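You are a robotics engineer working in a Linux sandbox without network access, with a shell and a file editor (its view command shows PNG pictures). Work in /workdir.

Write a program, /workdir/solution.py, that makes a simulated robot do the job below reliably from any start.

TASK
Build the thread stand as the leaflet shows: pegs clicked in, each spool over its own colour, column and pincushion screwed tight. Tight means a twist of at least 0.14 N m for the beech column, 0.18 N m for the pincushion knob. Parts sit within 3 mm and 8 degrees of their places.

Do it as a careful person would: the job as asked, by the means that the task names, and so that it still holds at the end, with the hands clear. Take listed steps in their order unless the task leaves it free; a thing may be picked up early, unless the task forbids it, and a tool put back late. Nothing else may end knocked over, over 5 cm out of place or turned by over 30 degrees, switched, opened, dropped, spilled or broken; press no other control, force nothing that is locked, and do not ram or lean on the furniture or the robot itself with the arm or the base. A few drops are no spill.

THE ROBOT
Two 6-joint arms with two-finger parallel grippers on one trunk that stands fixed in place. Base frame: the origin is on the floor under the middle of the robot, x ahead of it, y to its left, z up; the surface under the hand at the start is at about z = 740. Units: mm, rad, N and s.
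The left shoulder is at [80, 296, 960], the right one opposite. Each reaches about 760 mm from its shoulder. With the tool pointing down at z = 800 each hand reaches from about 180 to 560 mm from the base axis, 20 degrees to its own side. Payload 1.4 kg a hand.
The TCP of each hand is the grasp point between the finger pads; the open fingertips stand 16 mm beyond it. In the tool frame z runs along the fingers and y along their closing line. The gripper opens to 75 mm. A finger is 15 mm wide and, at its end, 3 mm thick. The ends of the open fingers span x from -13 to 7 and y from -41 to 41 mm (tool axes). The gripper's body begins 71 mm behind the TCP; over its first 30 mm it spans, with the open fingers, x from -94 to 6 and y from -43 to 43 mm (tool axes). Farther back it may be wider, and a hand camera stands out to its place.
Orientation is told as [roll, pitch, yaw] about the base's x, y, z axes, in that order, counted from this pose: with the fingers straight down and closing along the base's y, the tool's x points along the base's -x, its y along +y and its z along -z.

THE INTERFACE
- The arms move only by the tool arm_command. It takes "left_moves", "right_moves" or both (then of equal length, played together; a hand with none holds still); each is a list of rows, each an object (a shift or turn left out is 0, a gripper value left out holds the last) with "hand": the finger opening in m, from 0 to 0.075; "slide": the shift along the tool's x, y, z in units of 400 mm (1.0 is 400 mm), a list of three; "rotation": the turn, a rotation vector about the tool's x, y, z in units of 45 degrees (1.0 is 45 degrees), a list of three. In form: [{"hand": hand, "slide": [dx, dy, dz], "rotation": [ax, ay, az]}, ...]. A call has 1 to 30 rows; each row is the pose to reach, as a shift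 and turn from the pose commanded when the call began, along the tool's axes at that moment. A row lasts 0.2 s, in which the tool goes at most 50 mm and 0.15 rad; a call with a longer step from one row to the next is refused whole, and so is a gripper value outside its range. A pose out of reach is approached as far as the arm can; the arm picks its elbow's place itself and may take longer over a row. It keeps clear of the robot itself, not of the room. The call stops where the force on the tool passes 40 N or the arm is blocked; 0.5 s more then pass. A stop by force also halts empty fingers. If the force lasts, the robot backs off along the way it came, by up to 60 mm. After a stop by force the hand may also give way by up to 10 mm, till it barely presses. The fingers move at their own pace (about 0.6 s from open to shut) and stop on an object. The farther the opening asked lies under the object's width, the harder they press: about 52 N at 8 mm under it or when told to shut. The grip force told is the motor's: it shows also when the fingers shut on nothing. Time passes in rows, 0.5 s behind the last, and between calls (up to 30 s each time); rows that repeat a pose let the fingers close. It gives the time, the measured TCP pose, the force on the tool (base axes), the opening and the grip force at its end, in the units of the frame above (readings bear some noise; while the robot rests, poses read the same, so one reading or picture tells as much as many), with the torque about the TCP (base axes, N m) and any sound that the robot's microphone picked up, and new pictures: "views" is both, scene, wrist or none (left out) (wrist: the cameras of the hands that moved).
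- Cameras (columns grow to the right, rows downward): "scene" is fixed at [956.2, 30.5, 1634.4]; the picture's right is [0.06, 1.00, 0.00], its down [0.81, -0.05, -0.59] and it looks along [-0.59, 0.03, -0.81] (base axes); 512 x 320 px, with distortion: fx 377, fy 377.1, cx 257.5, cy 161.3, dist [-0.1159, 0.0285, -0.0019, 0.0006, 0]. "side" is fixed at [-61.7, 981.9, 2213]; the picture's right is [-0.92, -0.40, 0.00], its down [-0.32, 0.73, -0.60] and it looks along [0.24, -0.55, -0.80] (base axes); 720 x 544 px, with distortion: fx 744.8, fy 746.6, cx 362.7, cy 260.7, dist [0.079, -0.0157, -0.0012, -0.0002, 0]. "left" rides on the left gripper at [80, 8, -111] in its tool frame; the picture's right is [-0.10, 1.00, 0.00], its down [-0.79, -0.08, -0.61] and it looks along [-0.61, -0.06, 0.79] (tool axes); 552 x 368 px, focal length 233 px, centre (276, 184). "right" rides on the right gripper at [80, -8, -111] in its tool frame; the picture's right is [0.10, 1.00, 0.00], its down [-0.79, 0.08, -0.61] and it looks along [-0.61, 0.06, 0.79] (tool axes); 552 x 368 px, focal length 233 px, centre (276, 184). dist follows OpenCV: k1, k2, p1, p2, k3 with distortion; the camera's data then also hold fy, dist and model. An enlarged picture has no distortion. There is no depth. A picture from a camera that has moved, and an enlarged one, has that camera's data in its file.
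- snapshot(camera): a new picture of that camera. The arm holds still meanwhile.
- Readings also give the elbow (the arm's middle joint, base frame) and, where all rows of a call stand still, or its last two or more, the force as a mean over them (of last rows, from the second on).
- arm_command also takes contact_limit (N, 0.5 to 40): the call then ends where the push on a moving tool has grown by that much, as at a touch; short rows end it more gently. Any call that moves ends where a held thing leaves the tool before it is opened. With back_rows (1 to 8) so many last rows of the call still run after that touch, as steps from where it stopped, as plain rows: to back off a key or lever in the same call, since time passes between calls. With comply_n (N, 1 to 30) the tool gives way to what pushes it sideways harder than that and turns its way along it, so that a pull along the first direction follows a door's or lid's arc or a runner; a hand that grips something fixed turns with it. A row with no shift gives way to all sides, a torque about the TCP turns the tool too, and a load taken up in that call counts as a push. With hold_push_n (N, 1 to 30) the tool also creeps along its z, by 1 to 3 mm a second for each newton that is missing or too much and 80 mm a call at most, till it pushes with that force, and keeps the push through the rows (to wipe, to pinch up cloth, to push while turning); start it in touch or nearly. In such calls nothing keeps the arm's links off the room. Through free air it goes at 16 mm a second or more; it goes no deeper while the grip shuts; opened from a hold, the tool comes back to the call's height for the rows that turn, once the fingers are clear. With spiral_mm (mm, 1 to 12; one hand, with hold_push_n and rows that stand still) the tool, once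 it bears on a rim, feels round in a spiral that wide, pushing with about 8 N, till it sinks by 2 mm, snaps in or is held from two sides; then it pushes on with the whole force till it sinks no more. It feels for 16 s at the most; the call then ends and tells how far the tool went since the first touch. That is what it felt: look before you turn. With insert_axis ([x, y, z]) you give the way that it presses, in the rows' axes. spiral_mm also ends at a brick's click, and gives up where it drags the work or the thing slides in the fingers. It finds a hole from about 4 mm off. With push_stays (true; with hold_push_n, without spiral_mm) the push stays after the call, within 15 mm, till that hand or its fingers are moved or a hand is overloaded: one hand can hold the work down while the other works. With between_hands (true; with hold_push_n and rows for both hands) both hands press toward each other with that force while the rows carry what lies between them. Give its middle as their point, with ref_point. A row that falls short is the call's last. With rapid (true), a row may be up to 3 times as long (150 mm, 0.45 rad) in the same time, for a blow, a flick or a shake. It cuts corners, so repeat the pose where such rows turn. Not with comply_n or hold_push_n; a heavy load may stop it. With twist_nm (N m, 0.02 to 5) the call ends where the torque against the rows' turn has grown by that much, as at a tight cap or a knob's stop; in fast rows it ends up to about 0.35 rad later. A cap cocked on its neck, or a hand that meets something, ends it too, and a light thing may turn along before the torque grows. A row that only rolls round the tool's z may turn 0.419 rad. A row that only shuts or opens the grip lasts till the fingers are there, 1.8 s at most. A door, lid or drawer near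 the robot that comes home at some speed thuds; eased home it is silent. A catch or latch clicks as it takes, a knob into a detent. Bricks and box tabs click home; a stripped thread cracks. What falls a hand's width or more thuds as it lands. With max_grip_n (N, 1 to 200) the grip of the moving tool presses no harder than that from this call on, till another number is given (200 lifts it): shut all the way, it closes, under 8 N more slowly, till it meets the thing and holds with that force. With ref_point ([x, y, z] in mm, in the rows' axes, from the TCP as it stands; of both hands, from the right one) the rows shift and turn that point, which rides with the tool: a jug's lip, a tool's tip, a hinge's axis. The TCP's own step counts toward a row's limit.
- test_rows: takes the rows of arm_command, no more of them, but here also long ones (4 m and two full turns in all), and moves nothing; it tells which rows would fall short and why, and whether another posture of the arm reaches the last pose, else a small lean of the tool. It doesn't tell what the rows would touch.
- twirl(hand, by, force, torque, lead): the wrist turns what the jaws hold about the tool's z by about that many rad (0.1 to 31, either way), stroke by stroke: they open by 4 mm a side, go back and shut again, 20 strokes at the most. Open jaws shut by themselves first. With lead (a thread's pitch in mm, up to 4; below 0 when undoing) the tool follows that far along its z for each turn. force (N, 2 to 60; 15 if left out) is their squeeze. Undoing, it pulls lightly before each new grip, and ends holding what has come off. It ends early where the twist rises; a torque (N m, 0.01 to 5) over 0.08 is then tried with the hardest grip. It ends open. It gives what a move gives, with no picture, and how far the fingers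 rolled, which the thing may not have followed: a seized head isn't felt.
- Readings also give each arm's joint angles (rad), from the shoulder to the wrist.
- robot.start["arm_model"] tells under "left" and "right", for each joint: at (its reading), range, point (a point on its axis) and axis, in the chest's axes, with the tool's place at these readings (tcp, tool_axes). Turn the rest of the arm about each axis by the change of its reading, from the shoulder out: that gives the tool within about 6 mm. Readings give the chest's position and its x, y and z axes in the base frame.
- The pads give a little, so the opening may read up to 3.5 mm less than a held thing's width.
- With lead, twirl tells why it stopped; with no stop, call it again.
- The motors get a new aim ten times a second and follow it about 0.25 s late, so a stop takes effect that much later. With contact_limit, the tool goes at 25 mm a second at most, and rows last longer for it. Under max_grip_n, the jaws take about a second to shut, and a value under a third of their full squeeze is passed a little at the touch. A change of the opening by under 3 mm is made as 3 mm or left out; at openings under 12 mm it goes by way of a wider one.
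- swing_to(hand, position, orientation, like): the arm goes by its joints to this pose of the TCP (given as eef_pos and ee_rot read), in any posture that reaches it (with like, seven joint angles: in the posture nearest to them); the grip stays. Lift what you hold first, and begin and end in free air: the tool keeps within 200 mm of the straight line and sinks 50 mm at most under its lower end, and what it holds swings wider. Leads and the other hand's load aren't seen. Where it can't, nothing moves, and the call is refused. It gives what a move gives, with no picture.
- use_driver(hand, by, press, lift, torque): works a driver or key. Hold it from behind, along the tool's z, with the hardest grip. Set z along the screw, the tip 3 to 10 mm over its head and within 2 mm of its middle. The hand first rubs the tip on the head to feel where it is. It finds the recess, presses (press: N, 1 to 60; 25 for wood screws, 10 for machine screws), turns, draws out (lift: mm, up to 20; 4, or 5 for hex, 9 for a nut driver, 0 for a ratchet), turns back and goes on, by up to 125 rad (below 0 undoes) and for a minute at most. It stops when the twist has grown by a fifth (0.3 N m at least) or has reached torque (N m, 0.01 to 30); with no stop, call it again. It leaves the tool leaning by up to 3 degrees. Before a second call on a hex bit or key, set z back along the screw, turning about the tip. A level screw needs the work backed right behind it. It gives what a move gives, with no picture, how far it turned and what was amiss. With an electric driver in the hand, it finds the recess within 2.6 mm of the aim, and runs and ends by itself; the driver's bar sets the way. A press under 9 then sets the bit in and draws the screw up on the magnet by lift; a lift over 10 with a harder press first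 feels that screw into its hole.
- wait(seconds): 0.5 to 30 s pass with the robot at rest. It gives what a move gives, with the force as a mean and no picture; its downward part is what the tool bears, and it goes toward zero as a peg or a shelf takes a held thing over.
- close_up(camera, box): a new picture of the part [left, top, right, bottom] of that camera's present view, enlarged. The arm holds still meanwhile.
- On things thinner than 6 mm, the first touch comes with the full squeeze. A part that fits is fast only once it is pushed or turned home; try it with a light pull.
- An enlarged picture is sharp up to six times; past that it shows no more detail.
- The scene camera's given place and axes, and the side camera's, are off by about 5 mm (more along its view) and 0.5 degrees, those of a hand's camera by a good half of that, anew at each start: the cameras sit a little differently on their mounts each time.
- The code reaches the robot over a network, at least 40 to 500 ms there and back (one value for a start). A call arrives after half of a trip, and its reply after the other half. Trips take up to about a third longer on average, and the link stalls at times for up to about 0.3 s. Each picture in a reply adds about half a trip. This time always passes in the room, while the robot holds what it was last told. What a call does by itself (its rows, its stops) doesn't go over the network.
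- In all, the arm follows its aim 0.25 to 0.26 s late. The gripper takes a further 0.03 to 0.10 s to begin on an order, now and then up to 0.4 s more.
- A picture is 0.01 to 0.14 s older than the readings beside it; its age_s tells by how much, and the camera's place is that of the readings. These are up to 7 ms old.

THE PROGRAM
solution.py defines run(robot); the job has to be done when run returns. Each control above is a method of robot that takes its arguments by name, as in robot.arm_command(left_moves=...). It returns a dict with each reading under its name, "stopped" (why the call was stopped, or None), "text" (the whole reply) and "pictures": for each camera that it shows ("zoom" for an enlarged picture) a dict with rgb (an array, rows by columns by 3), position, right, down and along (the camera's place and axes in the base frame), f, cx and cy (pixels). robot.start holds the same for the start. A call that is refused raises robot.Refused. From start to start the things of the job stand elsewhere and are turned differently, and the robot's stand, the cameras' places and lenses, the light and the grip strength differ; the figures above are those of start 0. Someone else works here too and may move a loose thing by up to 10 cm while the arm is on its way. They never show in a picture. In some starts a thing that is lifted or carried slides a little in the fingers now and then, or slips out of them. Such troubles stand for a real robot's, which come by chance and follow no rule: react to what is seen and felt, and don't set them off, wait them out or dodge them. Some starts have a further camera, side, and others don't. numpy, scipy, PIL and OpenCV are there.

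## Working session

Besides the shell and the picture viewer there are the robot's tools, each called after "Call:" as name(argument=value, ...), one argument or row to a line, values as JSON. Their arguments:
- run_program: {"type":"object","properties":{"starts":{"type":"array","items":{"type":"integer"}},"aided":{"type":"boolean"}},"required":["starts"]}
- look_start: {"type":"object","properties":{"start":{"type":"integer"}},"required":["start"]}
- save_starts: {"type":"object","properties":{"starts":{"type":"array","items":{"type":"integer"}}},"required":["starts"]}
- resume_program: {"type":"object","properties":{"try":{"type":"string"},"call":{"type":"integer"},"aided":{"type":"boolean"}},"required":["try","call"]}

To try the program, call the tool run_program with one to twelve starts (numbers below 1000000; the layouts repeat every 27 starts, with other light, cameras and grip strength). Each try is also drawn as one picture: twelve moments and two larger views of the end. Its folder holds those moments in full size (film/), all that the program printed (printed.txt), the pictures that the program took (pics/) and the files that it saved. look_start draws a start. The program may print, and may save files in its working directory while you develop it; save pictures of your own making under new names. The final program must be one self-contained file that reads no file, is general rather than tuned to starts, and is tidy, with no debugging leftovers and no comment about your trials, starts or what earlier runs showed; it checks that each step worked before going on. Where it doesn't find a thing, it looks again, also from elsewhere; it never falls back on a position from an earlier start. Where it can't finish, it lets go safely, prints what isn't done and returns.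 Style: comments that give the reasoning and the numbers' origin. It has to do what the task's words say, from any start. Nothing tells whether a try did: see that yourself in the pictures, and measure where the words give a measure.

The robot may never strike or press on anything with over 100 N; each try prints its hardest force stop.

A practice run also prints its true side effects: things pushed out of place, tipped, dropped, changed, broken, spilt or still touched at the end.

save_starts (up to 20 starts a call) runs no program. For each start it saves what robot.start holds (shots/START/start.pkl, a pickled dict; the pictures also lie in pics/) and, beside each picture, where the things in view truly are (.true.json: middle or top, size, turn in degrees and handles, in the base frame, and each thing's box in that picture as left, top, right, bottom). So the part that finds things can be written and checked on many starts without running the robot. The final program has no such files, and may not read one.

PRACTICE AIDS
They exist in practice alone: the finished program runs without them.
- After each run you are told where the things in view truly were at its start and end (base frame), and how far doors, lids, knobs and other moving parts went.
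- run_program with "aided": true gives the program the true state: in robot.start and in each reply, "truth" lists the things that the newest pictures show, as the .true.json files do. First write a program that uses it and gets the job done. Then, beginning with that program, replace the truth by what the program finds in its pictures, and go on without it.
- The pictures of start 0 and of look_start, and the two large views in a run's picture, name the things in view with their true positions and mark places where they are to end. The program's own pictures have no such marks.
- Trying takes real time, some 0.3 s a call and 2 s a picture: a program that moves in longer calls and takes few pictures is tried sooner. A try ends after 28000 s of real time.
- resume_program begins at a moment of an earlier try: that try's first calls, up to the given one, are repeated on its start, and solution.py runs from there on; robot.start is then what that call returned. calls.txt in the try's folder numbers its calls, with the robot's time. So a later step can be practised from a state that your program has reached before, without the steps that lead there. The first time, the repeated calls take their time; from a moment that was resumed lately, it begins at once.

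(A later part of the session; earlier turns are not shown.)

```bash
cd /workdir && cat src/p5*.py src/p6*.py
```

```text
# ---------------------------------------------------------------------------------------- the work place

class Bench:
    """The two arms and what is known to stand before them."""

    CHEST = 130.0          # the robot's own front reaches this far ahead
    SIGHT = np.array([-np.sin(0.3), 0, np.cos(0.3)])   # the middle of the camera's sector that the fingers leave free
    # The share of a model's edges that a picture has to bear out. Things that are there reach 0.45 to 0.8.
    CREDIBLE = 0.4

    def __init__(self, robot):
        self.Refused = robot.Refused
        self.surveyed = self.clear = False
        self.calibration = Calibration()
        self.arms = [Arm(robot, side, self.calibration) for side in ("left", "right")]
        self.base = Thing(BASE, shift([430, 0, BASE.foot]))      # until it is found: in the middle of the arms' reach
        self.things = [self.base]
        self.discs = None                                        # the colours under the sockets
        self.working = None                                      # the arm that has the space
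        self.vacant = []                                         # flat places that parts have been taken from
        self.leaflet = np.inf                                    # how far ahead the leaflet may begin
        # The hands travel above this: at first above the tallest part, the column.
        self.floor = TRAY + COLUMN.shape.top

    def solids(self, *without):
        return np.vstack([np.zeros((0, 5))] + [thing.solids() for thing in self.things if thing not in without])

    @property
    def top(self):
        """How high the stand reaches as it now is."""
        return max(thing.solids()[:, 4].max() for thing in self.things if thing.mounted or thing is self.base)

    # ---- moving about

    def clearance(self, tools, points, solids, floor=TRAY):
        """How near points that ride with the tool come to anything, for each of the tool's poses."""
        cloud = carry(tools, points)
        # The fingertips have to go down to the table; the rest stays above the trays' rims.
        floor = floor + np.interp(points[:, 2], (-10, 10), (8, -15))
        room = np.minimum((cloud[..., 2] - floor).min(-1), (cloud[..., 0] - self.CHEST).min(-1))
        low, high = cloud.reshape(-1, 3).min(0) - 30, cloud.reshape(-1, 3).max(0) + 30
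        near = ((solids[:, :2] + solids[:, 2:3] > low[:2]) & (solids[:, :2] - solids[:, 2:3] < high[:2])).all(1)
        near &= (solids[:, 4] > low[2]) & (solids[:, 4] > solids[:, 3])
        return np.minimum(room, gap(cloud, solids[near]))

    def overhang(self, tools):
        """How far the hand reaches into the leaflet's space at each pose. The leaflet leans back by 30 degrees."""
        corners = carry(tools, np.vstack([grid(*limits) for limits in BOXES]))
        return np.maximum(corners[..., 0] - 0.5 * (corners[..., 2] - TABLE) - self.leaflet, 0).max(-1)

    @staticmethod
    def bulk(arm, opening):
        """Points all over a hand and what it holds, in the tool's axes."""
        points = hand_points(opening)
        return np.vstack([points, carry(arm.held.own, arm.held.kind.shape.rims())]) if arm.held else points

    def park(self, arm):
        self.travel(arm, shift([270, 470 * arm.sign, 980]) @ hand_turn(0.7 * arm.sign, 0))

    def use(self, arm):
        """Gives the space to this arm: the other one goes out to its own side."""
        if self.working is not arm:
            self.park(self.arms[arm is self.arms[0]])
            self.working = arm

    def travel(self, arm, pose, opening=None):
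        """Takes the tool up, across and down to a pose, high enough to pass everything by 25 mm."""
        points, solids = self.bulk(arm, max(arm.opening, opening or 0)), self.solids(arm.held)
        ends = unfold(np.array([arm.q, arm.joints(pose)]))
        heights = np.array([arm.tool()[2, 3], pose[2, 3]])
        ways = []
        for rise in (0, 15, 30, 50, 75, 100, 135, 170):
            tops = ends + np.outer(heights.max() + rise - heights, np.eye(6)[2])
            way = np.vstack([np.linspace(ends[0], tops[0], 8), np.linspace(*tops, 24), np.linspace(tops[1], ends[1], 8)])
            way = np.clip(fold(way, least_bend=0.15), LOWEST + 0.05, HIGHEST - 0.05)
            ways.append((self.clearance(arm.tool(way[8:-8]), points, solids, self.floor).min(), way))
            if ways[-1][0] >= 25:
                break
        way = max(ways, key=lambda one: one[0])[1]
        steps = difference(chain(way[1:]), chain(way[:-1]))
        length = np.r_[0, np.cumsum(np.maximum(norm(steps[:, :3], axis=1), 320 * norm(steps[:, 3:], axis=1)) + 1e-6)]
        marks = length[-1] * ease(int(length[-1] / 26) + 4)
        arm.glide(np.array([np.interp(marks, length, angles) for angles in way.T]).T, opening)

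    def viewpoint(self, arm, target, distance, yaw=0.0, lean=0.2):
        """The pose nearest to the wished one from which the hand camera has the target in free sight.

        yaw counts from the line between the arm's shoulder and the target.
        """
        options = grid(span(1.5, 0.15), np.arange(-0.1, 0.75, 0.1), distance * np.array([0.85, 1, 1.2, 1.45]))
        outward = target - arm.mount[:3, 3]
        turns = hand_turn(np.arctan2(outward[1], outward[0]) + options[:, 0], options[:, 1])
        tools = shift(target) @ turns @ shift(-np.outer(options[:, 2], self.SIGHT) - arm.lens[:3, 3])
        cost = abs(options[:, 0] - yaw) + 2 * abs(options[:, 1] - lean) + 3 * abs(np.log(options[:, 2] / distance))
        cost[arm.margin(tools) < 0.05] = np.inf
        points, solids = self.bulk(arm, arm.WIDEST), self.solids(arm.held)
        for index in np.argsort(cost)[:np.isfinite(cost).sum()]:
            if self.clearance(tools[index], points, solids, self.floor) > 25:
                return tools[index]
        raise Setback(f"the {arm.side} hand can't get a view of {np.round(target)}")

    def face(self, arm, target, distance, yaw=0.0, lean=0.2):
        """Takes a hand's camera to where it sees a target."""
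        self.use(arm)
        self.travel(arm, self.viewpoint(arm, target, distance, yaw, lean), None if arm.held else arm.WIDEST)

    def nearest_arm(self, place):
        return min(self.arms, key=lambda arm: norm(place - arm.mount[:3, 3]) - 60 * (arm is self.working))

    # ---- looking at a thing

    def look(self, arm, thing, around):
        """A picture that holds a thing and so many millimetres round it."""
        shape = thing.kind.shape
        ring = circle(shape.radius + around, 8)
        ends = (shape.solids[:, 3].min() - (0 if thing.upright else around), shape.top + (0 if thing.upright else around))
        return View.take(arm, carry(thing.pose, np.vstack([np.c_[ring, np.full(8, z)] for z in ends])))

    def credible(self, view, kind, sighting):
        """Whether a sighting is good enough to act on. Bobbins and pincushion also have to be pink or red."""
        if sighting.support < self.CREDIBLE or sighting.coverage < (0.08 if kind is BASE else 0.25):
            return False
        return kind not in (BOBBIN, CUSHION) or reddish(view.band_hue(kind, sighting.pose, None))

    def sight_base(self, view, radius, yaws=(0.0,), depth=0.0):
        """Looks for the base in a view, behind what has been mounted on it."""
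        mounted = [thing for thing in self.things if thing.mounted]
        to_base = inv(self.base.pose)
        shape = BASE.shape.behind(np.vstack([np.zeros((0, 5))] + [Thing(part.kind, to_base @ part.pose).solids() for part in mounted]))
        step = 2.5 / sharpness(shape)
        return search(view, shape, self.base.pose @ about(Z, np.array(yaws)),
                      grid(span(radius, step), span(radius, step), span(depth, 4 * step)),
                      spread((20, 20, 5 + depth), (0.06, 0.06, 0.2)), self.solids(self.base, *mounted))

    def spot_base(self, arm, radius=10.0):
        """Measures the base from where the hand is. Returns False if it isn't where it was."""
        view = self.look(arm, self.base, radius)
        sighting = self.sight_base(view, radius, span(radius / 90, 0.16))
        seen(view, "base", self.base, sighting)  #dev
        return self.credible(view, BASE, sighting) and self.learn(view, self.base, sighting)

    def spot(self, arm, thing, radius):
        """Measures a loose part from where the hand is. Returns False if it isn't where it was."""
        view, shape = self.look(arm, thing, radius + 4), thing.kind.shape
        step = 2.5 / sharpness(shape)
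        spreads = spread((20, 20, 5), (0.03, 0.03, 0.2) if thing.upright else 0.15)
        starts = thing.pose @ about(Z, span(0.3, 0.15) if thing.kind.sides else np.zeros(1))
        sighting = search(view, shape, starts, grid(span(radius, step), span(radius, step), [0]), spreads, self.solids(thing))
        seen(view, "spot", thing, sighting)  #dev
        return self.credible(view, thing.kind, sighting) and self.learn(view, thing, sighting)

    def inspect(self, arm, part, high):
        """Fits a mounted part, which can only lie on its pin's axis, to within high mm of its height."""
        view, shape = self.look(arm, part, 4 + high / 2), part.kind.shape
        yaws = np.arange(0, 2 * np.pi / part.kind.sides, 0.1) if part.kind.sides else np.zeros(1)
        sighting = search(view, shape, part.pose @ about(Z, yaws - yaws.mean()), grid([0], [0], span(high, 1.0)),
                          spread((0.7, 0.7, 0.7 + high), (0.01, 0.01, 0.2)), self.solids(part))
        seen(view, "inspect", part, sighting)  #dev
        return sighting if sighting.support > self.CREDIBLE - 0.05 and sighting.coverage > 0.15 else None

    def gauge(self, arm):
        """Measures how the part sits in the fingers: first as it did, then as if it had slid or swung."""
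        part, shape = arm.held, arm.held.kind.shape
        for slide, swing in ((4, 0), (14, 0.6)):
            view = self.look(arm, part, slide + 3)
            axes = np.kron(np.eye(2), view.tool[:3, :3])
            pivot = shift(pad(0))
            starts = view.tool @ pivot @ about(Y, span(swing, 0.1)) @ inv(pivot) @ part.own
            spreads = axes @ spread((slide / 2, 2, slide / 2), (0.02, 0.05, 0.02)) @ axes.T
            if part.kind.sides:
                spreads += spread(0.0, (0, 0, 0.1))
            offsets = grid(span(slide + 1, 1.25), span(2.5, 1.25), span(slide, 4)) @ axes[:3, :3].T
            sighting = search(view, shape, starts, offsets, spreads, None)
            seen(view, "held", part, sighting)  #dev
            if sighting.support > self.CREDIBLE:
                part.own = inv(view.tool) @ sighting.pose
                return
        raise Setback(f"the {part} doesn't show in the fingers")

    def learn(self, view, thing, sighting):
        """Takes a thing's pose from a sighting; one that stands upright also corrects the calibration."""
        if tilt_of(sighting.pose) > 0.1 and thing is not self.base:
            thing.pose, thing.slots = sighting.pose if thing.kind.sides else unspun(sighting.pose), None
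            return True
        arm, calibration = view.arm, self.calibration
        relative = inv(view.camera) @ sighting.pose
        # The distance comes from the size in the picture, and the models' radii are good to about 0.1 mm.
        ray = sighting.pose[:3, 3] - view.eye
        noise = 4 * sighting.covariance + spread(0.0, 0.3 / thing.kind.shape.radius)
        noise[:3, :3] += np.outer(ray, ray) * (0.12 / thing.kind.shape.radius + 0.001) ** 2

        def misfit(unknowns):
            errors, place = unknowns[:, :-4], unknowns[:, -4:]
            pose = arm.true_tool(errors, view.q) @ arm.true_lens(errors) @ relative
            return difference(pose, shift(place[:, :3]) @ about(Z, place[:, 3]))

        def update():
            return calibration.update(np.r_[arm.slots, thing.slots], misfit, noise + calibration.UNEXPLAINED)

        if thing.slots is None or not update():
            note("      new slots", thing, thing.slots is None)  #dev
            # A new thing, or one that has been moved: only its height is known. Loose parts stand on
            # the table or a tray, 4 mm apart.
            thing.slots = calibration.enrol([*sighting.pose[:2, 3], thing.kind.foot, yaw_of(sighting.pose)],
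                                            [100, 100, 0.3 if thing.kind in (BASE, PEG) else 4, 1])
            if not update():
                note("      REJECTED", thing)  #dev
                thing.slots = None
                if thing is self.base:
                    return False
        for other in self.things:
            if other.slots is not None:
                other.pose = shift(calibration.state[other.slots[:3]]) @ about(Z, calibration.state[other.slots[3]])
        # The next move starts from this very posture, so this sighting counts for more than the filter's
        # mean. The filter only lends it the height and the knowledge that the thing stands level.
        view.refresh()
        pose = view.camera @ relative
        if thing.slots is not None:
            level = shift([*pose[:2, 3], thing.place[2]]) @ about(Z, yaw_of(pose))
            doubt = np.diag([1.0 + calibration.covariance[thing.slots[2], thing.slots[2]], 0.003 ** 2, 0.003 ** 2])
            pose = displaced(pose, noise[:, 2:5] @ np.linalg.solve(noise[2:5, 2:5] + doubt, difference(level, pose)[2:5]))
        thing.pose = shift(pose[:3, 3]) @ about(Z, yaw_of(pose))
        return True


def reddish(hue):
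    """Wood, trays and steel lie below 0 in the sum of both hues, whatever the light; pink thread above 0.25."""
    return hue is None or hue.sum() > 0.13


# ---------------------------------------------------------------------------------------- finding things

def disc_hues(bench, view, pose):
    """The colours round the five sockets of a base at this pose; None where one is hidden."""
    eye, solids = carry(inv(pose), view.eye[None])[0], bench.solids(bench.base)
    rings = np.c_[circle(18.5, 24), np.zeros(24)] + SOCKETS[:, None]
    return [view.hue(carry(pose, ring[~blocked(ring, eye, BASE.shape.solids)]), solids) for ring in rings]


def find_base(bench, arm):
    """Searches the base round where it was. It looks alike from five sides, but for its colours."""
    base, last = bench.base, bench.base.place
    floor, bench.floor = bench.floor, max(bench.floor, bench.top + 15)       # the stand may be anywhere
    for aside, yaw in ((0, 0), (0, 0.8), (200, 0), (-200, 0), (0, -0.8)):
        base.pose = shift(last + aside * Y - base.place) @ base.pose
        bench.face(arm, base.place, 400, yaw, 0.3)
        view = bench.look(arm, base, 150)
        sighting = bench.sight_base(view, 150, span(np.pi / 5, 0.16), depth=14)
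        seen(view, "find", base, sighting)  #dev
        hues = disc_hues(bench, view, sighting.pose)
        shown = [index for index, hue in enumerate(hues) if hue is not None]
        if not bench.credible(view, BASE, sighting) or len(shown) < (2 if bench.discs else 5):
            continue
        if bench.discs is None:
            distances = norm(np.array(hues)[:, None] - np.array(list(HUES.values())), axis=2)
            bench.discs = [list(HUES)[index] for index in linear_sum_assignment(distances ** 2)[1]]
        fifths = np.argmin([sum(norm(hues[index] - HUES[bench.discs[index - fifths]]) for index in shown)
                            for fifths in range(5)])
        sighting.pose = sighting.pose @ about(Z, fifths * 2 * np.pi / 5)
        if bench.learn(view, base, sighting):
            bench.floor = floor
            return
    base.pose = shift(last - base.place) @ base.pose
    raise Setback("the base can't be found")


def calibrate(bench, arm):
    """Shows an arm's camera the base from four very different postures, which brings out the arm's errors."""
    find_base(bench, arm)
    for distance, yaw, lean in ((290, -1.1, 0), (290, 1.1, 0), (300, 0, 0.55)):
        bench.face(arm, bench.base.place, distance, yaw, lean)
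        if not bench.spot_base(arm, 30):
            find_base(bench, arm)
    hues = disc_hues(bench, bench.look(arm, bench.base, 0), bench.base.pose)
    # Yellow is left out: how much blue it shows depends on the exposure.
    casts = [hue - HUES[name] for hue, name in zip(hues, bench.discs) if hue is not None and name != "yellow"]
    arm.cast = arm.cast + np.median(casts or [(0, 0)], axis=0)


def overview(bench, arm, x, y, yaw=0.0):
    """A picture of the table 150 mm round a place."""
    target = np.array([x, y, TRAY])
    bench.face(arm, target, 360, yaw, 0.25)
    view = View.take(arm, np.c_[circle(150, 8), np.zeros(8)] + target)
    seen(view, "survey")  #dev
    return view


def overviews(bench, arm, yaw=0.0):
    """Overlapping pictures of all that an arm can reach on its half of the table."""
    for x, y in ((320, 90), (320, 310), (380, 500), (570, 470), (590, 270), (590, 70)):
        try:
            yield overview(bench, arm, x, y * arm.sign, yaw)
        except Setback as setback:
            print(setback)


def candidates(bench, views, kinds, tilts):
    """What may be loose parts of these kinds in the views, the likeliest first."""
    found, solids = [], bench.solids()
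    for view in views:
        view.refresh()
        for kind in kinds:
            for sighting in sweep(view, kind, kind.attitudes(tilts), solids, kind.count + 2):
                hue = view.band_hue(kind, sighting.pose, solids) if kind.band else None
                if sighting.quality > 0.3 and (kind is SPOOL or reddish(hue)):
                    found.append((sighting.quality, Thing(kind, sighting.pose, colour_of(kind, hue))))
    return [thing for _, thing in sorted(found, key=lambda one: -one[0])]


def colour_of(kind, hue):
    return min(HUES, key=lambda name: norm(hue - HUES[name])) if kind is SPOOL and hue is not None else None


def welcome(bench, thing):
    """Whether a part that has been sighted is one of those still missing, in a place that is free."""
    alike = [other for other in bench.things if other.kind is thing.kind and other.colour == thing.colour]
    missing = len(alike) < (bool(thing.colour) if thing.kind is SPOOL else thing.kind.count)
    axis = carry(thing.pose, np.outer((0.2, 0.5, 0.8), thing.kind.shape.top * Z))
    return missing and gap(axis, bench.solids()) > min(0.7 * thing.kind.shape.radius, 0.4 * thing.kind.width)


def survey(bench):
    """Calibrates both arms and notes all parts that stand upright. Each is looked at closely before it is taken."""
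    views = []
    for arm in bench.arms[::-1]:
        calibrate(bench, arm)
        views.extend(overviews(bench, arm))
    for thing in candidates(bench, views, PARTS, [0.0]):
        thing.pose = shift(thing.place) @ about(Z, yaw_of(thing.pose))
        if welcome(bench, thing):
            bench.things.append(thing)
            note("found", thing, thing.place, truth_of(bench, thing))  #dev
    for kind in PARTS:
        while sum(thing.kind is kind for thing in bench.things) < kind.count and gather(bench, views, kind, None):
            pass
    bench.leaflet = bench.base.place[0] + 190    # it stands a hand's width or more behind the base
    bench.floor = TRAY + 30                      # above the trays' rims and whatever else may lie about
    bench.surveyed = True


def confirm(bench, thing):
    """Takes a close look at a likely part, in whatever way it may stand, lean or lie."""
    kind, arm = thing.kind, bench.nearest_arm(thing.place)
    for yaw, lean in ((0.0, 0.1), (0.9, 0.4)):
        middle = thing.middle
        bench.face(arm, middle, 220 + kind.shape.top / 2, yaw, lean)
        view = View.take(arm, middle + (max(kind.shape.radius, kind.shape.top / 2) + 16) * grid(*[(-1, 1)] * 3))
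        starts = shift([*middle[:2], TRAY - 1]) @ kind.attitudes([0.0, 0.4, 0.8, np.pi / 2])
        sighting = search(view, kind.shape, [thing.pose, *starts], grid(span(12, 1.5), span(12, 1.5), [0]),
                          spread((10, 10, 6), 0.2), bench.solids(), tries=8)
        seen(view, "confirm", thing, sighting)  #dev
        if sighting.support > bench.CREDIBLE + 0.05 and bench.credible(view, kind, sighting):
            thing.colour = colour_of(kind, view.band_hue(kind, sighting.pose, bench.solids()) if kind.band else None)
            return bench.learn(view, thing, sighting)
    return False


def gather(bench, views, kind, colour):
    """Takes a close look at what may be a missing part in the views. Tells whether the wanted one is found."""
    tried = []
    for thing in candidates(bench, views, [kind], [0.0, np.pi / 2] + [0.6] * (kind is BOBBIN)):
        if len(tried) < 3 and welcome(bench, thing) and all(norm(thing.middle - place) > 15 for place in tried):
            tried.append(thing.middle)
            if confirm(bench, thing) and welcome(bench, thing):
                bench.things.append(thing)
                note("hunted", thing, thing.place, np.degrees(tilt_of(thing.pose)), truth_of(bench, thing))  #dev
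                if thing.colour == colour:
                    return True
    return False


def hunt(bench, kind, colour, near=None):
    """Searches for a missing part: round a place if one is given, then everywhere, then from other sides."""
    def rounds():
        if near is not None:
            for yaw in (0.0, 1.0):
                yield [overview(bench, bench.nearest_arm(near), *near[:2], yaw)]
        for yaw in (0.0, 0.9):
            for arm in sorted(bench.arms, key=lambda arm: arm is not bench.working):
                yield list(overviews(bench, arm, yaw))

    if not any(gather(bench, views, kind, colour) for views in rounds()):
        raise Setback(f"no {Thing(kind, None, colour)} can be found")
```

```bash
cd /workdir && cat src/p7*.py; cat src/dev.py vw.py
```

```text
# ---------------------------------------------------------------------------------------- choosing grips

YAWS = np.radians(np.arange(0, 360, 10))
LEANS = np.radians(np.arange(-70, 71, 10))
PICK_PLAY, RELEASE_PLAY = 16.0, 10.0      # the fingers open this much wider than the part


class Seat:
    """Where a part is to go: a place on the base, or on the part of another seat."""

    def __init__(self, kind, under, place, colour=None):
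        self.kind, self.under, self.own, self.colour = kind, under, shift(place), colour
        self.part, self.done = None, False       # a part that is on it may still have to be pressed or screwed

    def __str__(self):
        return str(Thing(self.kind, None, self.colour))

    @property
    def host(self):
        return self.under.part if isinstance(self.under, Seat) else self.under

    @property
    def pose(self):
        return self.host.pose @ self.own

    def takes(self, thing):
        return thing.kind is self.kind and thing.colour == self.colour and not thing.mounted


class Hold:
    """A way to hold a thing: with which arm, how the thing then sits in the tool's axes, and at what cost."""

    def __init__(self, cost, thing, arm, lean, grasp):
        self.cost, self.thing, self.arm, self.lean, self.grasp = cost, thing, arm, lean, grasp


def pad(lean):
    """The point of the pads that goes onto a part's axis, set so that a leaning axis stays between them."""
    return np.array([0.5 + 4 * np.sin(lean), 0.0, 11.0])


def grips(kind, lean, yaws=YAWS):
    """The tool's poses round a part, in the part's axes."""
    return shift(kind.hold * Z) @ hand_turn(yaws, lean) @ shift(-pad(lean))


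def flip(kind):
    return shift(kind.shape.top * Z) @ about(X, np.pi)


def lean_cost(lean):
    """A leaning hand needs more room, sees less and aims worse."""
    return (lean / 0.5) ** 2


def rate(bench, arm, tools, opening, solids, watch):
    """The cost of working at each of these poses; infinite where the arm can't or the hand doesn't fit.

    Costs of up to about 4 each are laid on little room, on a blocked view of the points to watch, on
    joints near their limits, and on coming near the leaflet.
    """
    cost = np.full(len(tools), np.inf)
    margin = arm.margin(tools)
    able = margin > 0
    if able.any():
        tools, q = tools[able], arm.joints(tools[able])
        room = bench.clearance(tools, hand_points(opening), solids)
        hidden = np.array([blocked(watch, eye, solids).mean() for eye in (tools @ arm.lens)[:, :3, 3]])
        cost[able] = (np.where(room > 2, 4 * np.maximum(1 - room / 14, 0) ** 2, np.inf) + 2 * hidden
                      + 2 * np.maximum(1 - margin[able] / 0.3, 0) ** 2 + 0.1 * q[:, ROLL] ** 2
                      + bench.overhang(tools) / 30)
    return cost


def rate_picks(bench, arm, thing, lean):
    """The grips on a loose thing at one lean, as the tool's poses in the thing's axes, and their costs."""
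    kind, own = thing.kind, grips(thing.kind, lean)
    if kind.reversible and not thing.upright:
        own = np.concatenate([own, flip(kind) @ own])
    tools, rims = thing.pose @ own, carry(thing.pose, kind.shape.rims())
    cost = rate(bench, arm, tools, kind.width + PICK_PLAY, bench.solids(thing), rims[::4])
    able = np.flatnonzero(np.isfinite(cost))
    if len(able):
        points = hand_points(kind.width + 8)
        fits = gap(carry(own[able], points), kind.shape.solids) > 1.5
        fits &= carry(tools[able], points)[..., 2].min(1) > rims[:, 2].min() - 1
        cost[able[~fits]] = np.inf
    for closing in thing.failed:
        cost += 3 * (tools[:, :3, 1] @ closing) ** 8
    return own, cost


def rate_places(bench, arm, kind, grasp, pose):
    """The tool's poses that set a part, held as grasp says, on a seat at this pose, and their costs."""
    tools = pose @ about(Z, YAWS) @ inv(grasp)
    watch = carry(pose, np.c_[circle(kind.shape.radius + 3, 8), np.full(8, kind.lead + 1)])
    cost = rate(bench, arm, shift(kind.drop * Z) @ tools, kind.width + RELEASE_PLAY, bench.solids(arm.held), watch)
    margin = arm.margin(shift((kind.lead + 10) * Z) @ tools)
    return tools, np.where(margin > 0, cost + 2 * np.maximum(1 - margin / 0.3, 0) ** 2, np.inf)


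def rate_rests(bench, arm, kind, grasp, place):
    """The tool's poses that set a part down at a place, and their costs.

    It may be let go tilted by up to 0.6 of its tipping angle; it then drops onto its foot by itself.
    """
    radius = kind.shape.solids[0, 2]
    tilts = span(0.6 * np.arctan(2 * radius / kind.shape.top) - 0.08, 0.16)
    axis = grasp[1, :3]                                           # the closing line, in the part's axes
    poses = shift(place + np.outer(radius * abs(np.sin(tilts)) + 1, Z))[:, None] @ about(Z, YAWS) @ about(axis, tilts)[:, None]
    tools = (poses @ inv(grasp)).reshape(-1, 4, 4)
    cost = rate(bench, arm, tools, kind.width + RELEASE_PLAY, bench.solids(arm.held), place[None] + 5 * Z)
    return tools, cost + np.repeat(4 * abs(tilts), len(YAWS))


def holds(bench, things):
    """All ways to hold one of these things, the cheapest first."""
    found = [Hold(0.0, thing, thing.host, None, thing.own) for thing in things if thing.host]
    for thing in () if found else things:
        for arm in bench.arms:
            for lean in LEANS:
                own, cost = rate_picks(bench, arm, thing, lean)
                if np.isfinite(cost.min()):
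                    cost += lean_cost(lean) + 0.3 * (arm is not bench.working)
                    found.append(Hold(cost.min(), thing, arm, lean, upended(thing.kind, inv(own[cost.argmin()]))))
    return sorted(found, key=lambda hold: hold.cost)


def upended(kind, grasp):
    """A part that is alike at both ends has its foot at the end that points away from the hand."""
    return grasp @ flip(kind) if kind.reversible and grasp[2, 2] > 0 else grasp


def cheapest(options, rating):
    """The least sum of a hold's cost and of the costs that rating gives for it, and that hold."""
    best = (np.inf, None)
    for hold in options:
        if hold.cost < best[0]:
            best = min(best, (hold.cost + rating(hold)[1].min(), hold), key=lambda one: one[0])
    return best


def transfers(bench, seats, options):
    """For each seat that can be filled: the least cost, the hold for it and the seat; the cheapest first."""
    found = [(*cheapest([hold for hold in options if seat.takes(hold.thing)],
                        lambda hold: rate_places(bench, hold.arm, seat.kind, hold.grasp, seat.pose)), seat)
             for seat in seats]
    return sorted((one for one in found if one[1]), key=lambda one: one[0])


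def best_stroke(bench, part, arms):
    """How to turn a mounted part clockwise: the arm, the lean, and the hand's first and last yaw."""
    kind, best = part.kind, (np.inf, None)
    for arm in arms:
        for lean in sorted(LEANS, key=abs):
            if lean_cost(lean) > best[0]:
                break
            tools = shift(part.place) @ grips(kind, lean)
            able = rate(bench, arm, tools, kind.width + RELEASE_PLAY, bench.solids(part), part.place[None] + 200 * Z) < 5
            # A step from one yaw to the next is no step if the roll joint would have to go right round.
            roll = arm.joints(tools)[:, ROLL]
            steps = able & np.roll(able, 1) & (abs(roll - np.roll(roll, 1)) < 1)
            runs = [np.cumprod(np.roll(steps, -first - 1)[::-1]).sum() for first in range(len(YAWS))]
            first, angle = YAWS[np.argmax(runs)], min(max(runs) * YAWS[1], 3.0)
            spare = (max(runs) * YAWS[1] - angle) / 2
            if angle:
                cost = 4 / angle + lean_cost(lean) + 0.3 * (arm is not bench.working)
                best = min(best, (cost, (arm, lean, first - spare, first - spare - angle)), key=lambda one: one[0])
    if best[1] is None:
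        raise Setback(f"no hand can turn the {part}")
    return best[1]
# ---- dev hooks
import pickle, time
np.set_printoptions(linewidth=200, suppress=True, precision=1)
DEV = {}
class Spy:
    """logs every call's text (without the readings) to texts.txt"""
    def __init__(s, robot):
        s.r = robot; s.start = robot.start; s.Refused = robot.Refused; s.n = 0; s.t0 = time.time(); s.f = open('texts.txt', 'w'); s.truth = robot.start.get('truth') or []; s.last = robot.start
    def __getattr__(s, name):
        def call(**kw):
            s.n += 1
            r = getattr(s.r, name)(**kw)
            if r.get('truth'): s.truth = r['truth']
            if 'clock' in r: s.last = r
            keep = [l for l in r['text'].split('\n') if not l.startswith(('left_', 'right_', 'chest', 'clock')) and 'allow a turn' not in l and 'of its own' not in l]
            rows = [len(v) for k, v in kw.items() if k.endswith('moves')]
            s.f.write(f"{s.n} {time.time()-s.t0:.1f} {name} {rows} t={r.get('clock')} {r.get('stopped')} | {' | '.join(keep)}\n"); s.f.flush()
            for l in keep:
                if 'heard' in l or 'stopped' in l: note('      !!', s.n, l[:200])
            return r
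        return call
_note = open('notes.txt', 'w')
def note(*a): print(*a, file=_note, flush=True)
def spy(robot):
    DEV['robot'] = Spy(robot); DEV['log'] = open('views.pkl', 'wb'); DEV['n'] = 0
    pickle.dump(dict(robot.start), DEV['log'])
    return DEV['robot']
def watch(bench): DEV['bench'] = bench
def now(): return 'call %d t=%.0f real %.0f' % (DEV['robot'].n, DEV['robot'].last['clock'], time.time() - DEV['robot'].t0)
STOP_AFTER = None
def enough(bench, seats): return STOP_AFTER is not None and sum(s.done for s in seats) >= STOP_AFTER
NAMES = dict(base='base', column='column', peg='peg', spool='cotton', shelf='shelf', bobbin='pink', pincushion='cushion')
def truth_of(bench, thing):
    T = [t for t in DEV['robot'].truth if NAMES[thing.kind.name] in t['name']]
    if not T: return ''
    t = min(T, key=lambda t: norm(np.array(t['centre']) - thing.middle - DEV.get('frame', 0)))
    if thing.kind is BASE: DEV['frame'] = np.array(t['centre']) - thing.place * (1, 1, 0) - 760 * Z
    return 'T(%d %d %d y%d t%d)' % (*t['centre'], t['yaw'], t['tilt'])
def seen(view, tag, thing=None, sighting=None):
    b = DEV['bench']; DEV['n'] += 1
    pickle.dump(dict(n=DEV['n'], call=DEV['robot'].n, tag=tag, side=view.arm.side, jpg=cv2.imencode('.jpg', np.ascontiguousarray(view.rgb), [1, 96])[1], focal=view.focal, centre=view.centre, q=view.q, opening=view.arm.opening,
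                     errors=view.arm.errors.copy(), cast=view.arm.cast, kind=thing and thing.kind.name, before=thing and thing.pose, pose=sighting and sighting.pose, support=sighting and sighting.support,
                     things=[(t.kind.name, t.colour, t.pose, t.mounted, t is thing) for t in b.things], truth=DEV['robot'].truth), DEV['log']); DEV['log'].flush()
    if thing:
        d = difference(sighting.pose, thing.pose); R = view.tool[:3, :3] if tag == 'held' else np.eye(3)
        note('     #%d' % DEV['n'], tag, thing, 'sup %.2f cov %.2f' % (sighting.support, sighting.coverage), d[:3] @ R, np.degrees(d[3:] @ R), truth_of(b, thing))
def err(arm, pose):
    e = difference(arm.tool(), pose); return f'{e[:3]} {np.degrees(e[3:])}'
def state(arm): return f'z {arm.tool()[2,3]:.1f} F {arm.force} Mz {arm.moment[2]:.2f} w {arm.opening} lag {((arm.command-arm.q)*1e3).round().astype(int) if arm.command is not None else None}'
"""vw.py RUN n n ... : draws logged views with the fitted model (green) and the expected one (red)"""
import sys,pickle
from off import *
KINDS={k.name:k for k in (BASE,*PARTS)}
def read(run):
    f=open(f'runs/{run}/views.pkl','rb'); start=pickle.load(f); L={}
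    while True:
        try: l=pickle.load(f)
        except Exception: break
        L[l['n']]=l
    r=Rb(); r.start=start; return Bench(r),L
def restore(b,l):
    """the view and the bench's things as they were; returns view, thing"""
    a=b.arms[l['side']=='right']; a.q,a.opening,a.cast=l['q'],l['opening'],l['cast']; b.calibration.state[a.slots]=l['errors']
    b.things=[]; it=None
    for name,colour,pose,mounted,this in l['things']:
        t=Thing(KINDS[name],pose,colour)
        if name=='base': b.base=t
        if mounted: t.attach(b.base)
        b.things.append(t)
        if this: it=t
    return View(a,cv2.imdecode(l['jpg'],1),l['focal'],l['centre']),it
def picture(b,l,marks=True):
    v,t=restore(b,l); im=v.rgb[...,::-1].copy()
    if l['kind'] and marks:
        sh=KINDS[l['kind']].shape
        if l['tag']!='find': draw(v,sh,l['before'],im,(0,0,255))
        draw(v,sh,l['pose'],im)
    cv2.putText(im,'%d %s %s %s'%(l['n'],l['tag'],l['kind'],l['support'] and round(l['support'],2)),(4,16),0,.55,(0,255,255),1)
    return im
if __name__=='__main__':
    ims=[]; marks='-r' not in sys.argv
    for a in sys.argv[1:]:
        if 'start' in a: b,L=read(a)
        elif a[0]!='-': ims.append(picture(b,L[int(a)],marks))
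    tile('v/m.png',min(3,len(ims)) if len(ims)!=4 else 2,ims); print(ims[0].shape)
```

```bash
cd /workdir && cat src/p8*.py src/p9*.py
```

```text
# ---------------------------------------------------------------------------------------- taking and leaving

def shut(arm, kind):
    """Closes the fingers, and tells whether they have a part of this kind between them."""
    arm.relax(0)
    note("   shut", kind.name, arm.opening)  #dev
    return abs(arm.opening + 1.3 - kind.width) < 2.2          # the pads give by 1.3 mm


def over(pose, thing):
    """The tool's pose straight above this one at which the fingertips are clear of a thing."""
    lowest = carry(pose, finger_points(thing.kind.width))[:, 2].min()
    return shift(max(thing.solids()[:, 4].max() + 14 - lowest, 0) * Z) @ pose


def leave(arm, part):
    """Opens the fingers round a part and draws them up."""
    arm.relax(part.kind.width + RELEASE_PLAY)
    if arm.held:
        arm.held = None
        part.attach(None)
    arm.line(over(arm.pose, part))


def miss(bench, thing):
    """A part isn't where it was thought to be: forgets it and searches for it."""
    print(f"The {thing} isn't where it was expected; looking for it.")
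    bench.things.remove(thing)
    hunt(bench, thing.kind, thing.colour, thing.middle)
    raise Setback(f"the {thing} has turned up elsewhere")


def pick(bench, hold):
    """Takes a loose part. It is sighted from just above, and once more between the open fingers."""
    arm, thing, kind = hold.arm, hold.thing, hold.thing.kind
    bench.use(arm)
    for attempt in range(4):
        own, cost = rate_picks(bench, arm, thing, hold.lean)
        cost += bool(attempt) * norm(difference(thing.pose @ own, arm.pose)[:, 3:], axis=1)
        if np.isinf(cost.min()):
            raise Setback(f"the {thing} can't be taken as planned")
        grip = own[cost.argmin()]
        step = difference(over(thing.pose @ grip, thing), arm.pose)
        if attempt and norm(step[:2]) < 6 and norm(step[3:]) < 0.12:
            break
        bench.travel(arm, over(thing.pose @ grip, thing), kind.width + PICK_PLAY)
        if not bench.spot(arm, thing, 20):
            miss(bench, thing)
    arm.line(thing.pose @ grip, 9)
    note("   down", err(arm, thing.pose @ grip))  #dev
    if not bench.spot(arm, thing, 4):
        arm.line(over(arm.pose, thing))
        miss(bench, thing)
    arm.aim(pad(hold.lean), carry(thing.pose @ grip, pad(hold.lean)[None])[0], 2.0, leeway=2.0)
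    note("   aimed", err(arm, thing.pose @ grip))  #dev
    if not shut(arm, kind):
        thing.failed.append(arm.pose[:3, 1])
        arm.relax(kind.width + PICK_PLAY)
        arm.line(over(arm.pose, thing))
        raise Setback(f"the fingers didn't get the {thing}")
    if thing.upright and kind not in (PEG, BOBBIN):           # those two may stand on holders
        bench.vacant.append((thing.place, kind.shape.radius))
    # The fingers draw the part into their middle, and square to them.
    grasp = upended(kind, inv(arm.pose) @ thing.pose)
    grasp = about(np.cross(Y, grasp[:3, 2]), grasp[1, 2]) @ grasp
    grasp[1, 3] = 0
    arm.held, thing.host, thing.own, thing.slots, thing.failed = thing, arm, grasp, None, []
    arm.line(shift(30 * Z) @ arm.pose, 8)


def set_down(bench, arm, place):
    """Stands the held part on a vacant place."""
    part = arm.held
    tools, cost = rate_rests(bench, arm, part.kind, part.own, place)
    if np.isinf(cost.min()):
        raise Setback(f"the {part} can't be set down")
    bench.use(arm)
    bench.travel(arm, shift(30 * Z) @ tools[cost.argmin()])
    arm.line(tools[cost.argmin()], 6, free=False)
    arm.lower(4)
    leave(arm, part)
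    part.pose = shift(place) @ about(Z, yaw_of(part.pose))
    if not bench.spot(arm, part, 25):
        miss(bench, part)


# ---------------------------------------------------------------------------------------- putting parts on

def watch_base(bench, arm, radius=10.0):
    """Measures the base from where the hand is. If it has been moved, finds it, and the step is planned anew."""
    if not bench.spot_base(arm, radius):
        print("The base isn't where it was expected; looking for it.")
        withdraw(bench, arm)
        find_base(bench, arm)
        raise Setback("the base has been found again")


def sight_seat(bench, arm, seat):
    """Where a seat is, as this hand's camera sees it now: by the base, and by the part under it if that shows."""
    watch_base(bench, arm)
    host = seat.host
    sighting = host.mounted and bench.inspect(arm, host, 0)
    if not sighting:
        return seat.pose[:3, 3]
    host.pose = shift(host.place) @ about(Z, yaw_of(sighting.pose))
    return carry(sighting.pose, seat.own[None, :3, 3])[0]


def line_up(bench, arm, seat, offset):
    """Brings the held part, upright, about 7 mm over the mouth of its seat. Returns where the mouth is."""
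    part = arm.held
    for _ in range(6):
        bench.gauge(arm)
        foot = part.own[:3, 3]
        mouth = sight_seat(bench, arm, seat) + seat.kind.lead * Z + arm.pose[:3, :2] @ offset * (1, 1, 0)
        q = arm.solve(foot, mouth)
        aside = 260 * norm((q - arm.q)[[PITCH, YAW]])
        note("   line_up aside %.1f tilt %.1f height %.1f" % (aside, np.degrees(tilt_of(arm.tool(q) @ part.own)), part.place[2] - mouth[2]))  #dev
        if aside > 6 or tilt_of(arm.tool(q) @ part.own) > 0.035 or not 3 < part.place[2] - mouth[2] < 13:
            arm.line(arm.poised(shift(mouth) @ about(Z, yaw_of(part.pose)) @ inv(part.own), 8), 6)
            continue
        arm.aim(foot, mouth, 0.5, height=7, leeway=3.5)
        note("   aimed", 260 * (arm.solve(foot, mouth) - arm.q)[[PITCH, YAW]])  #dev
        if aside < 2.5:
            break
    return mouth


def enter(arm, mouth):
    """Lowers the held part onto a mouth and coaxes it in with 4 N. Tells whether it has sunk in."""
    part = arm.held
    enough = 1.0 if part.kind is PEG else 3.5        # a peg meets its catch after 3 mm; the others slide on
    arm.lower(part.place[2] - mouth[2] + 5)
    note("   lowered", part.place - mouth, arm.force)  #dev
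    if mouth[2] - part.place[2] < 3.5:
        arm.press(4, part.own[:3, 3], wiggle=1.0)
        note("   coaxed", part.place - mouth, arm.force)  #dev
    return mouth[2] - part.place[2] > enough


def click_in(arm, mouth):
    """Presses a peg harder and harder till its catch is heard to snap, or its collar is down."""
    peg, arm.heard = arm.held, ""
    for force in (9, 14, 19, 24, 29, 33):
        arm.press(force, peg.own[:3, 3])
        note("   pressed", force, peg.place - mouth, arm.force, "snap" in arm.heard)  #dev
        if "snap" in arm.heard or "click" in arm.heard:
            return True
        if norm((peg.place - mouth)[:2]) > 6:        # it is on the rim, and swings in the fingers
            break
    return False


def slide_on(arm, seat):
    """Takes a part that has found its pin down along it, to just above its seat."""
    part = arm.held
    goal = shift([*part.place[:2], seat.pose[2, 3] + seat.kind.drop - 1]) @ about(Z, yaw_of(part.pose))
    goal[:2, 3] = (goal[:2, 3] + seat.pose[:2, 3]) / 2
    if part.place[2] > goal[2, 3] + 2:
        arm.line(goal @ inv(part.own), 6, free=False)
    note("   slid", part.place - seat.pose[:3, 3], arm.force)  #dev
    if part.place[2] > goal[2, 3] + 4:
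        arm.press(4, part.own[:3, 3], wiggle=1.0)
        note("   coaxed", part.place - seat.pose[:3, 3], arm.force)  #dev


def put(bench, arm, seat):
    """Puts the held part on its seat and lets go of it."""
    part, kind = arm.held, seat.kind
    bench.use(arm)
    bench.gauge(arm)
    tools, cost = rate_places(bench, arm, kind, part.own, seat.pose)
    if np.isinf(cost.min()):
        raise Setback(f"the {part} can't be put on as it is held")
    bench.travel(arm, arm.poised(shift(kind.lead * Z) @ tools[cost.argmin()], 20))
    # The camera is least sure along its line of sight, so further tries feel along the tool's x first.
    for offset in ((0, 0), (0, 0), (1.5, 0), (-1.5, 0), (0, 1.3), (0, -1.3), (3, 0), (-3, 0)):
        mouth = line_up(bench, arm, seat, offset)
        if enter(arm, mouth):
            watch_base(bench, arm)
            if kind is not PEG or click_in(arm, mouth):
                break
        note("   MISSED", offset)  #dev
        arm.line(arm.poised(shift(mouth) @ about(Z, yaw_of(part.pose)) @ inv(part.own), 8), 6, free=False)
    else:
        raise Setback(f"the {part} doesn't go on")
    if kind is not PEG:
        slide_on(arm, seat)
    yaw = yaw_of(inv(seat.pose) @ part.pose)
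    seat.part, arm.held, part.host, part.own = part, None, seat.host, seat.own @ about(Z, yaw)
    leave(arm, part)


def excess(bench, arm, seat):
    """How far a part stands above its seat. If it shows there from no side, the seat is open again."""
    part = seat.part
    for yaw in (None, 0.8, -0.8):
        if yaw:
            bench.face(arm, part.middle, 230, yaw, 0.4)
        watch_base(bench, arm, 15)
        sighting = bench.inspect(arm, part, 8)
        if sighting:
            part.pose = shift(part.place) @ about(Z, yaw_of(sighting.pose))
            note("   excess %.1f" % (sighting.pose[2, 3] - seat.pose[2, 3]))  #dev
            return sighting.pose[2, 3] - seat.pose[2, 3]
    seat.part = None
    miss(bench, part)


def reach_for(bench, arm, part, lean, yaw):
    """Takes the open fingers down round a mounted part."""
    bench.use(arm)
    bench.travel(arm, over(shift(part.place) @ grips(part.kind, lean, yaw), part), part.kind.width + RELEASE_PLAY)
    for _ in range(2):
        watch_base(bench, arm, 15)
        goal = shift(part.place + part.kind.drop / 2 * Z) @ grips(part.kind, lean, yaw)
        if norm(difference(goal, arm.pose)[:2]) < 4:
            break
        arm.line(over(goal, part))
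    arm.line(goal, 9)


def press_home(bench, seat):
    """Takes a part that has stuck on its way down, and presses it on."""
    part = seat.part
    arm, lean, first, last = best_stroke(bench, part, bench.arms)
    reach_for(bench, arm, part, lean, (first + last) / 2)
    if shut(arm, part.kind):
        arm.press(25 if part.kind is PEG else 8, pad(lean), wiggle=1.0)
    leave(arm, part)


# ---------------------------------------------------------------------------------------- turning

def turning(bench, part, push, piece):
    """Turns a mounted part clockwise, stroke after stroke, pressing it down. Yields the arm after each piece."""
    kind = part.kind
    arm, lean, first, last = best_stroke(bench, part, [arm for arm in bench.arms if not arm.held])
    note("   strokes", arm.side, np.degrees([lean, first, last]))  #dev
    count = max(1, round((first - last) / piece))
    piece = (first - last) / count
    reach_for(bench, arm, part, lean, first)
    while shut(arm, kind):
        axis, start = shift(part.place), arm.pose
        for done in range(count):
            angles = -piece * (done + ease(int(piece / 0.09) + 2))
            arm.bear_along(arm.joints(axis @ about(Z, angles) @ inv(axis) @ start), push, pad(lean))
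            note("   piece", done, err(arm, axis @ about(Z, angles[-1]) @ inv(axis) @ start), state(arm))  #dev
            yield arm, piece
        arm.relax(kind.width + RELEASE_PLAY)
        watch_base(bench, arm, 20)
        yaws = last + (first - last) * ease(int((first - last) / 0.09) + 2)
        arm.glide(arm.joints(shift(part.place + kind.drop / 2 * Z) @ grips(kind, lean, yaws)))
    raise Setback(f"the fingers didn't get the {part}")


def screw(bench, seat):
    """Screws a part down till the twist is well past what counts as tight."""
    part, turned, idle = seat.part, 0.0, []
    for arm, piece in turning(bench, part, 7.0, 0.5):
        turned += piece
        twist = arm.moment[2] - np.median(idle or [0.15])
        if twist > 1.6 * part.kind.twist or turned > 60:
            break
        idle.append(arm.moment[2])
    note("   screwed", turned, twist, "crack" in arm.heard)  #dev
    leave(arm, part)
    if turned > 60:
        raise Setback(f"the {part} doesn't get tight")


def turn_base(bench, column, angle):
    """Turns the base clockwise by its column, which only tightens that further."""
    for arm, piece in turning(bench, column, 0.0, 0.3):
        bench.base.pose, bench.base.slots = bench.base.pose @ about(Z, -piece), None
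        angle -= piece
        if angle < piece / 2:
            break
    leave(arm, column)
    watch_base(bench, arm, 25)


def withdraw(bench, arm):
    """Takes a hand, with what it holds, straight up till it is higher than the stand."""
    if arm.gripping and not arm.held:
        arm.relax(arm.opening + RELEASE_PLAY)
    lowest = carry(arm.pose, bench.bulk(arm, arm.WIDEST))[:, 2].min()
    if lowest < bench.top + 15:
        arm.line(shift((bench.top + 20 - lowest) * Z) @ arm.pose, free=False)


# ---------------------------------------------------------------------------------------- the job

EASY = 5.0          # a transfer that costs more than this is worth turning the base for
PATIENCE = 14       # the steps that may pass without a part being finished


def leaflet(bench):
    """All seats in the leaflet's order. The heights are those of the faces that the parts come to rest on."""
    column = Seat(COLUMN, bench.base, 3.1 * Z)
    pegs = [Seat(PEG, bench.base, socket + 2.6 * Z) for socket in SOCKETS]
    spools = [Seat(SPOOL, peg, 17.2 * Z, colour) for peg, colour in zip(pegs, bench.discs or HUES)]
    shelf = Seat(SHELF, column, 70 * Z)
    bobbins = [Seat(BOBBIN, shelf, pin + 6.9 * Z) for pin in SHELF_PINS]
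    return [column, *pegs, *spools, shelf, *bobbins, Seat(CUSHION, shelf, 22 * Z)]


def helpful_turn(bench, seats, options, present):
    """The least turn of the base that makes a seat easy, or else the one that helps most; None if none helps."""
    pose, best = bench.base.pose, (present - 2, None)
    for angle in np.arange(0.3, 2 * np.pi, 0.3):
        bench.base.pose = pose @ about(Z, -angle)
        found = transfers(bench, seats, options)
        if found and found[0][0] < best[0] - 0.3:
            best = (found[0][0], angle)
        if best[1] and best[0] < EASY - 2:
            break
    bench.base.pose = pose
    return best[1]


def vacancies(bench, thing):
    """The places where a part can stand."""
    radius, solids = thing.kind.shape.radius, bench.solids(thing)
    return [place for place, size in bench.vacant
            if size > radius - 6 and gap(place[None] + 5 * Z, solids) > radius + 10
            and (thing.host or not thing.upright or norm(place - thing.place) > 30)]


def stop_over(bench, seats, options):
    """Stands a part that can't go straight to its seat on the vacant place from which it goes on best."""
    ways = []
    for thing in {hold.thing for hold in options}:
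        for place in vacancies(bench, thing):
            cost, hold = cheapest([hold for hold in options if hold.thing is thing],
                                  lambda hold: rate_rests(bench, hold.arm, thing.kind, hold.grasp, place))
            if hold:
                onward = transfers(bench, seats, holds(bench, [Thing(thing.kind, shift(place), thing.colour)]))
                ways.append((cost + (onward[0][0] if onward else 20), hold, place))
    if not ways:
        raise Setback(f"no way is found to bring the {seats[0]} to its place")
    _, hold, place = min(ways, key=lambda way: way[0])
    note("stop over", hold.thing, hold.arm.side, hold.lean, place)  #dev
    if not hold.arm.held:
        pick(bench, hold)
        bench.gauge(hold.arm)
    set_down(bench, hold.arm, place)


def finish(bench, seat):
    """Makes sure that a part which has been put on is home, and tight if it is screwed."""
    if seat.kind.twist:
        screw(bench, seat)
    if excess(bench, bench.working, seat) > 3.0:
        if seat.kind.twist:
            raise Setback(f"the {seat} is tight but not down")
        press_home(bench, seat)
    else:
        seat.done = True
        print(f"The {seat} is on.")


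def advance(bench, seats):
    """Takes one step towards filling these seats, which are all of one kind."""
    kind = seats[0].kind
    for seat in seats:
        if seat.part:
            return finish(bench, seat)
    things = [thing for thing in bench.things if any(seat.takes(thing) for seat in seats)]
    if not things:
        return hunt(bench, kind, seats[0].colour)
    options = holds(bench, things)
    # A part that has to be held at more than 45 degrees is first stood up; a peg can't stand.
    direct = [hold for hold in options if kind is PEG or hold.grasp[2, 2] < -0.7]
    found = transfers(bench, seats, direct)
    note("PLAN", kind.name, now(), [(round(cost, 1), hold.arm.side, hold.lean and round(np.degrees(hold.lean))) for cost, hold, _ in found])  #dev
    easy = [one for one in found if one[0] < EASY]
    if direct and not easy and kind in (PEG, SPOOL):
        angle = helpful_turn(bench, seats, direct, found[0][0] if found else np.inf)
        if angle:
            note("turn base", angle)  #dev
            return turn_base(bench, next(thing for thing in bench.things if thing.kind is COLUMN), angle)
    if not found:
        return stop_over(bench, seats, options)
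    _, hold, seat = easy[-1] if easy else found[0]        # the hardest first, while it has few neighbours
    if not hold.arm.held:
        pick(bench, hold)
    put(bench, hold.arm, seat)


def recover(bench):
    """After a setback: takes the working hand up into free air, and searches for what it has lost."""
    arm = bench.working
    if arm is None:
        return
    arm.relax()
    lost = arm.held if arm.held and arm.opening < arm.held.kind.width / 2 else None
    if lost:
        lost.attach(None)
        arm.held = None
    withdraw(bench, arm)
    if lost:
        miss(bench, lost)


def persist(bench, step, finished):
    """Repeats a step, with a recovery after each setback, till finished() holds. Tells whether it came to that."""
    shaken = False
    for _ in range(PATIENCE):
        try:
            if shaken:
                shaken = False
                recover(bench)
            step()
        except (Setback, bench.Refused) as setback:
            print(f"Setback: {setback}.")
            note("SETBACK", setback, now())  #dev
            shaken = True
        if finished():
            return True
    return False


def clear_away(bench):
    """Sets down what is still held and takes both hands away from the stand."""
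    for arm in sorted(bench.arms, key=lambda arm: arm is not bench.working):
        withdraw(bench, arm)
        if arm.held:
            places = vacancies(bench, arm.held) or [place for place, _ in bench.vacant]
            set_down(bench, arm, min(places, key=lambda place: rate_rests(bench, arm, arm.held.kind, arm.held.own, place)[1].min()))
        bench.park(arm)
    bench.clear = True


def run(robot):
    robot = spy(robot)  #dev
    bench = Bench(robot)
    watch(bench)  #dev
    ready = persist(bench, lambda: survey(bench), lambda: bench.surveyed)
    seats = leaflet(bench)
    while ready and (left := [seat for seat in seats if not seat.done]):
        stage = [seat for seat in left if seat.kind is left[0].kind]
        ready = persist(bench, lambda: advance(bench, stage), lambda: any(seat.done for seat in stage))
        ready = ready and not enough(bench, seats)  #dev
    persist(bench, lambda: clear_away(bench), lambda: bench.clear)
    left = [str(seat) for seat in seats if not seat.done]
    print("Not done: " + ", ".join(left) + "." if left else "The thread stand is built.")
    note("END", now())  #dev
```

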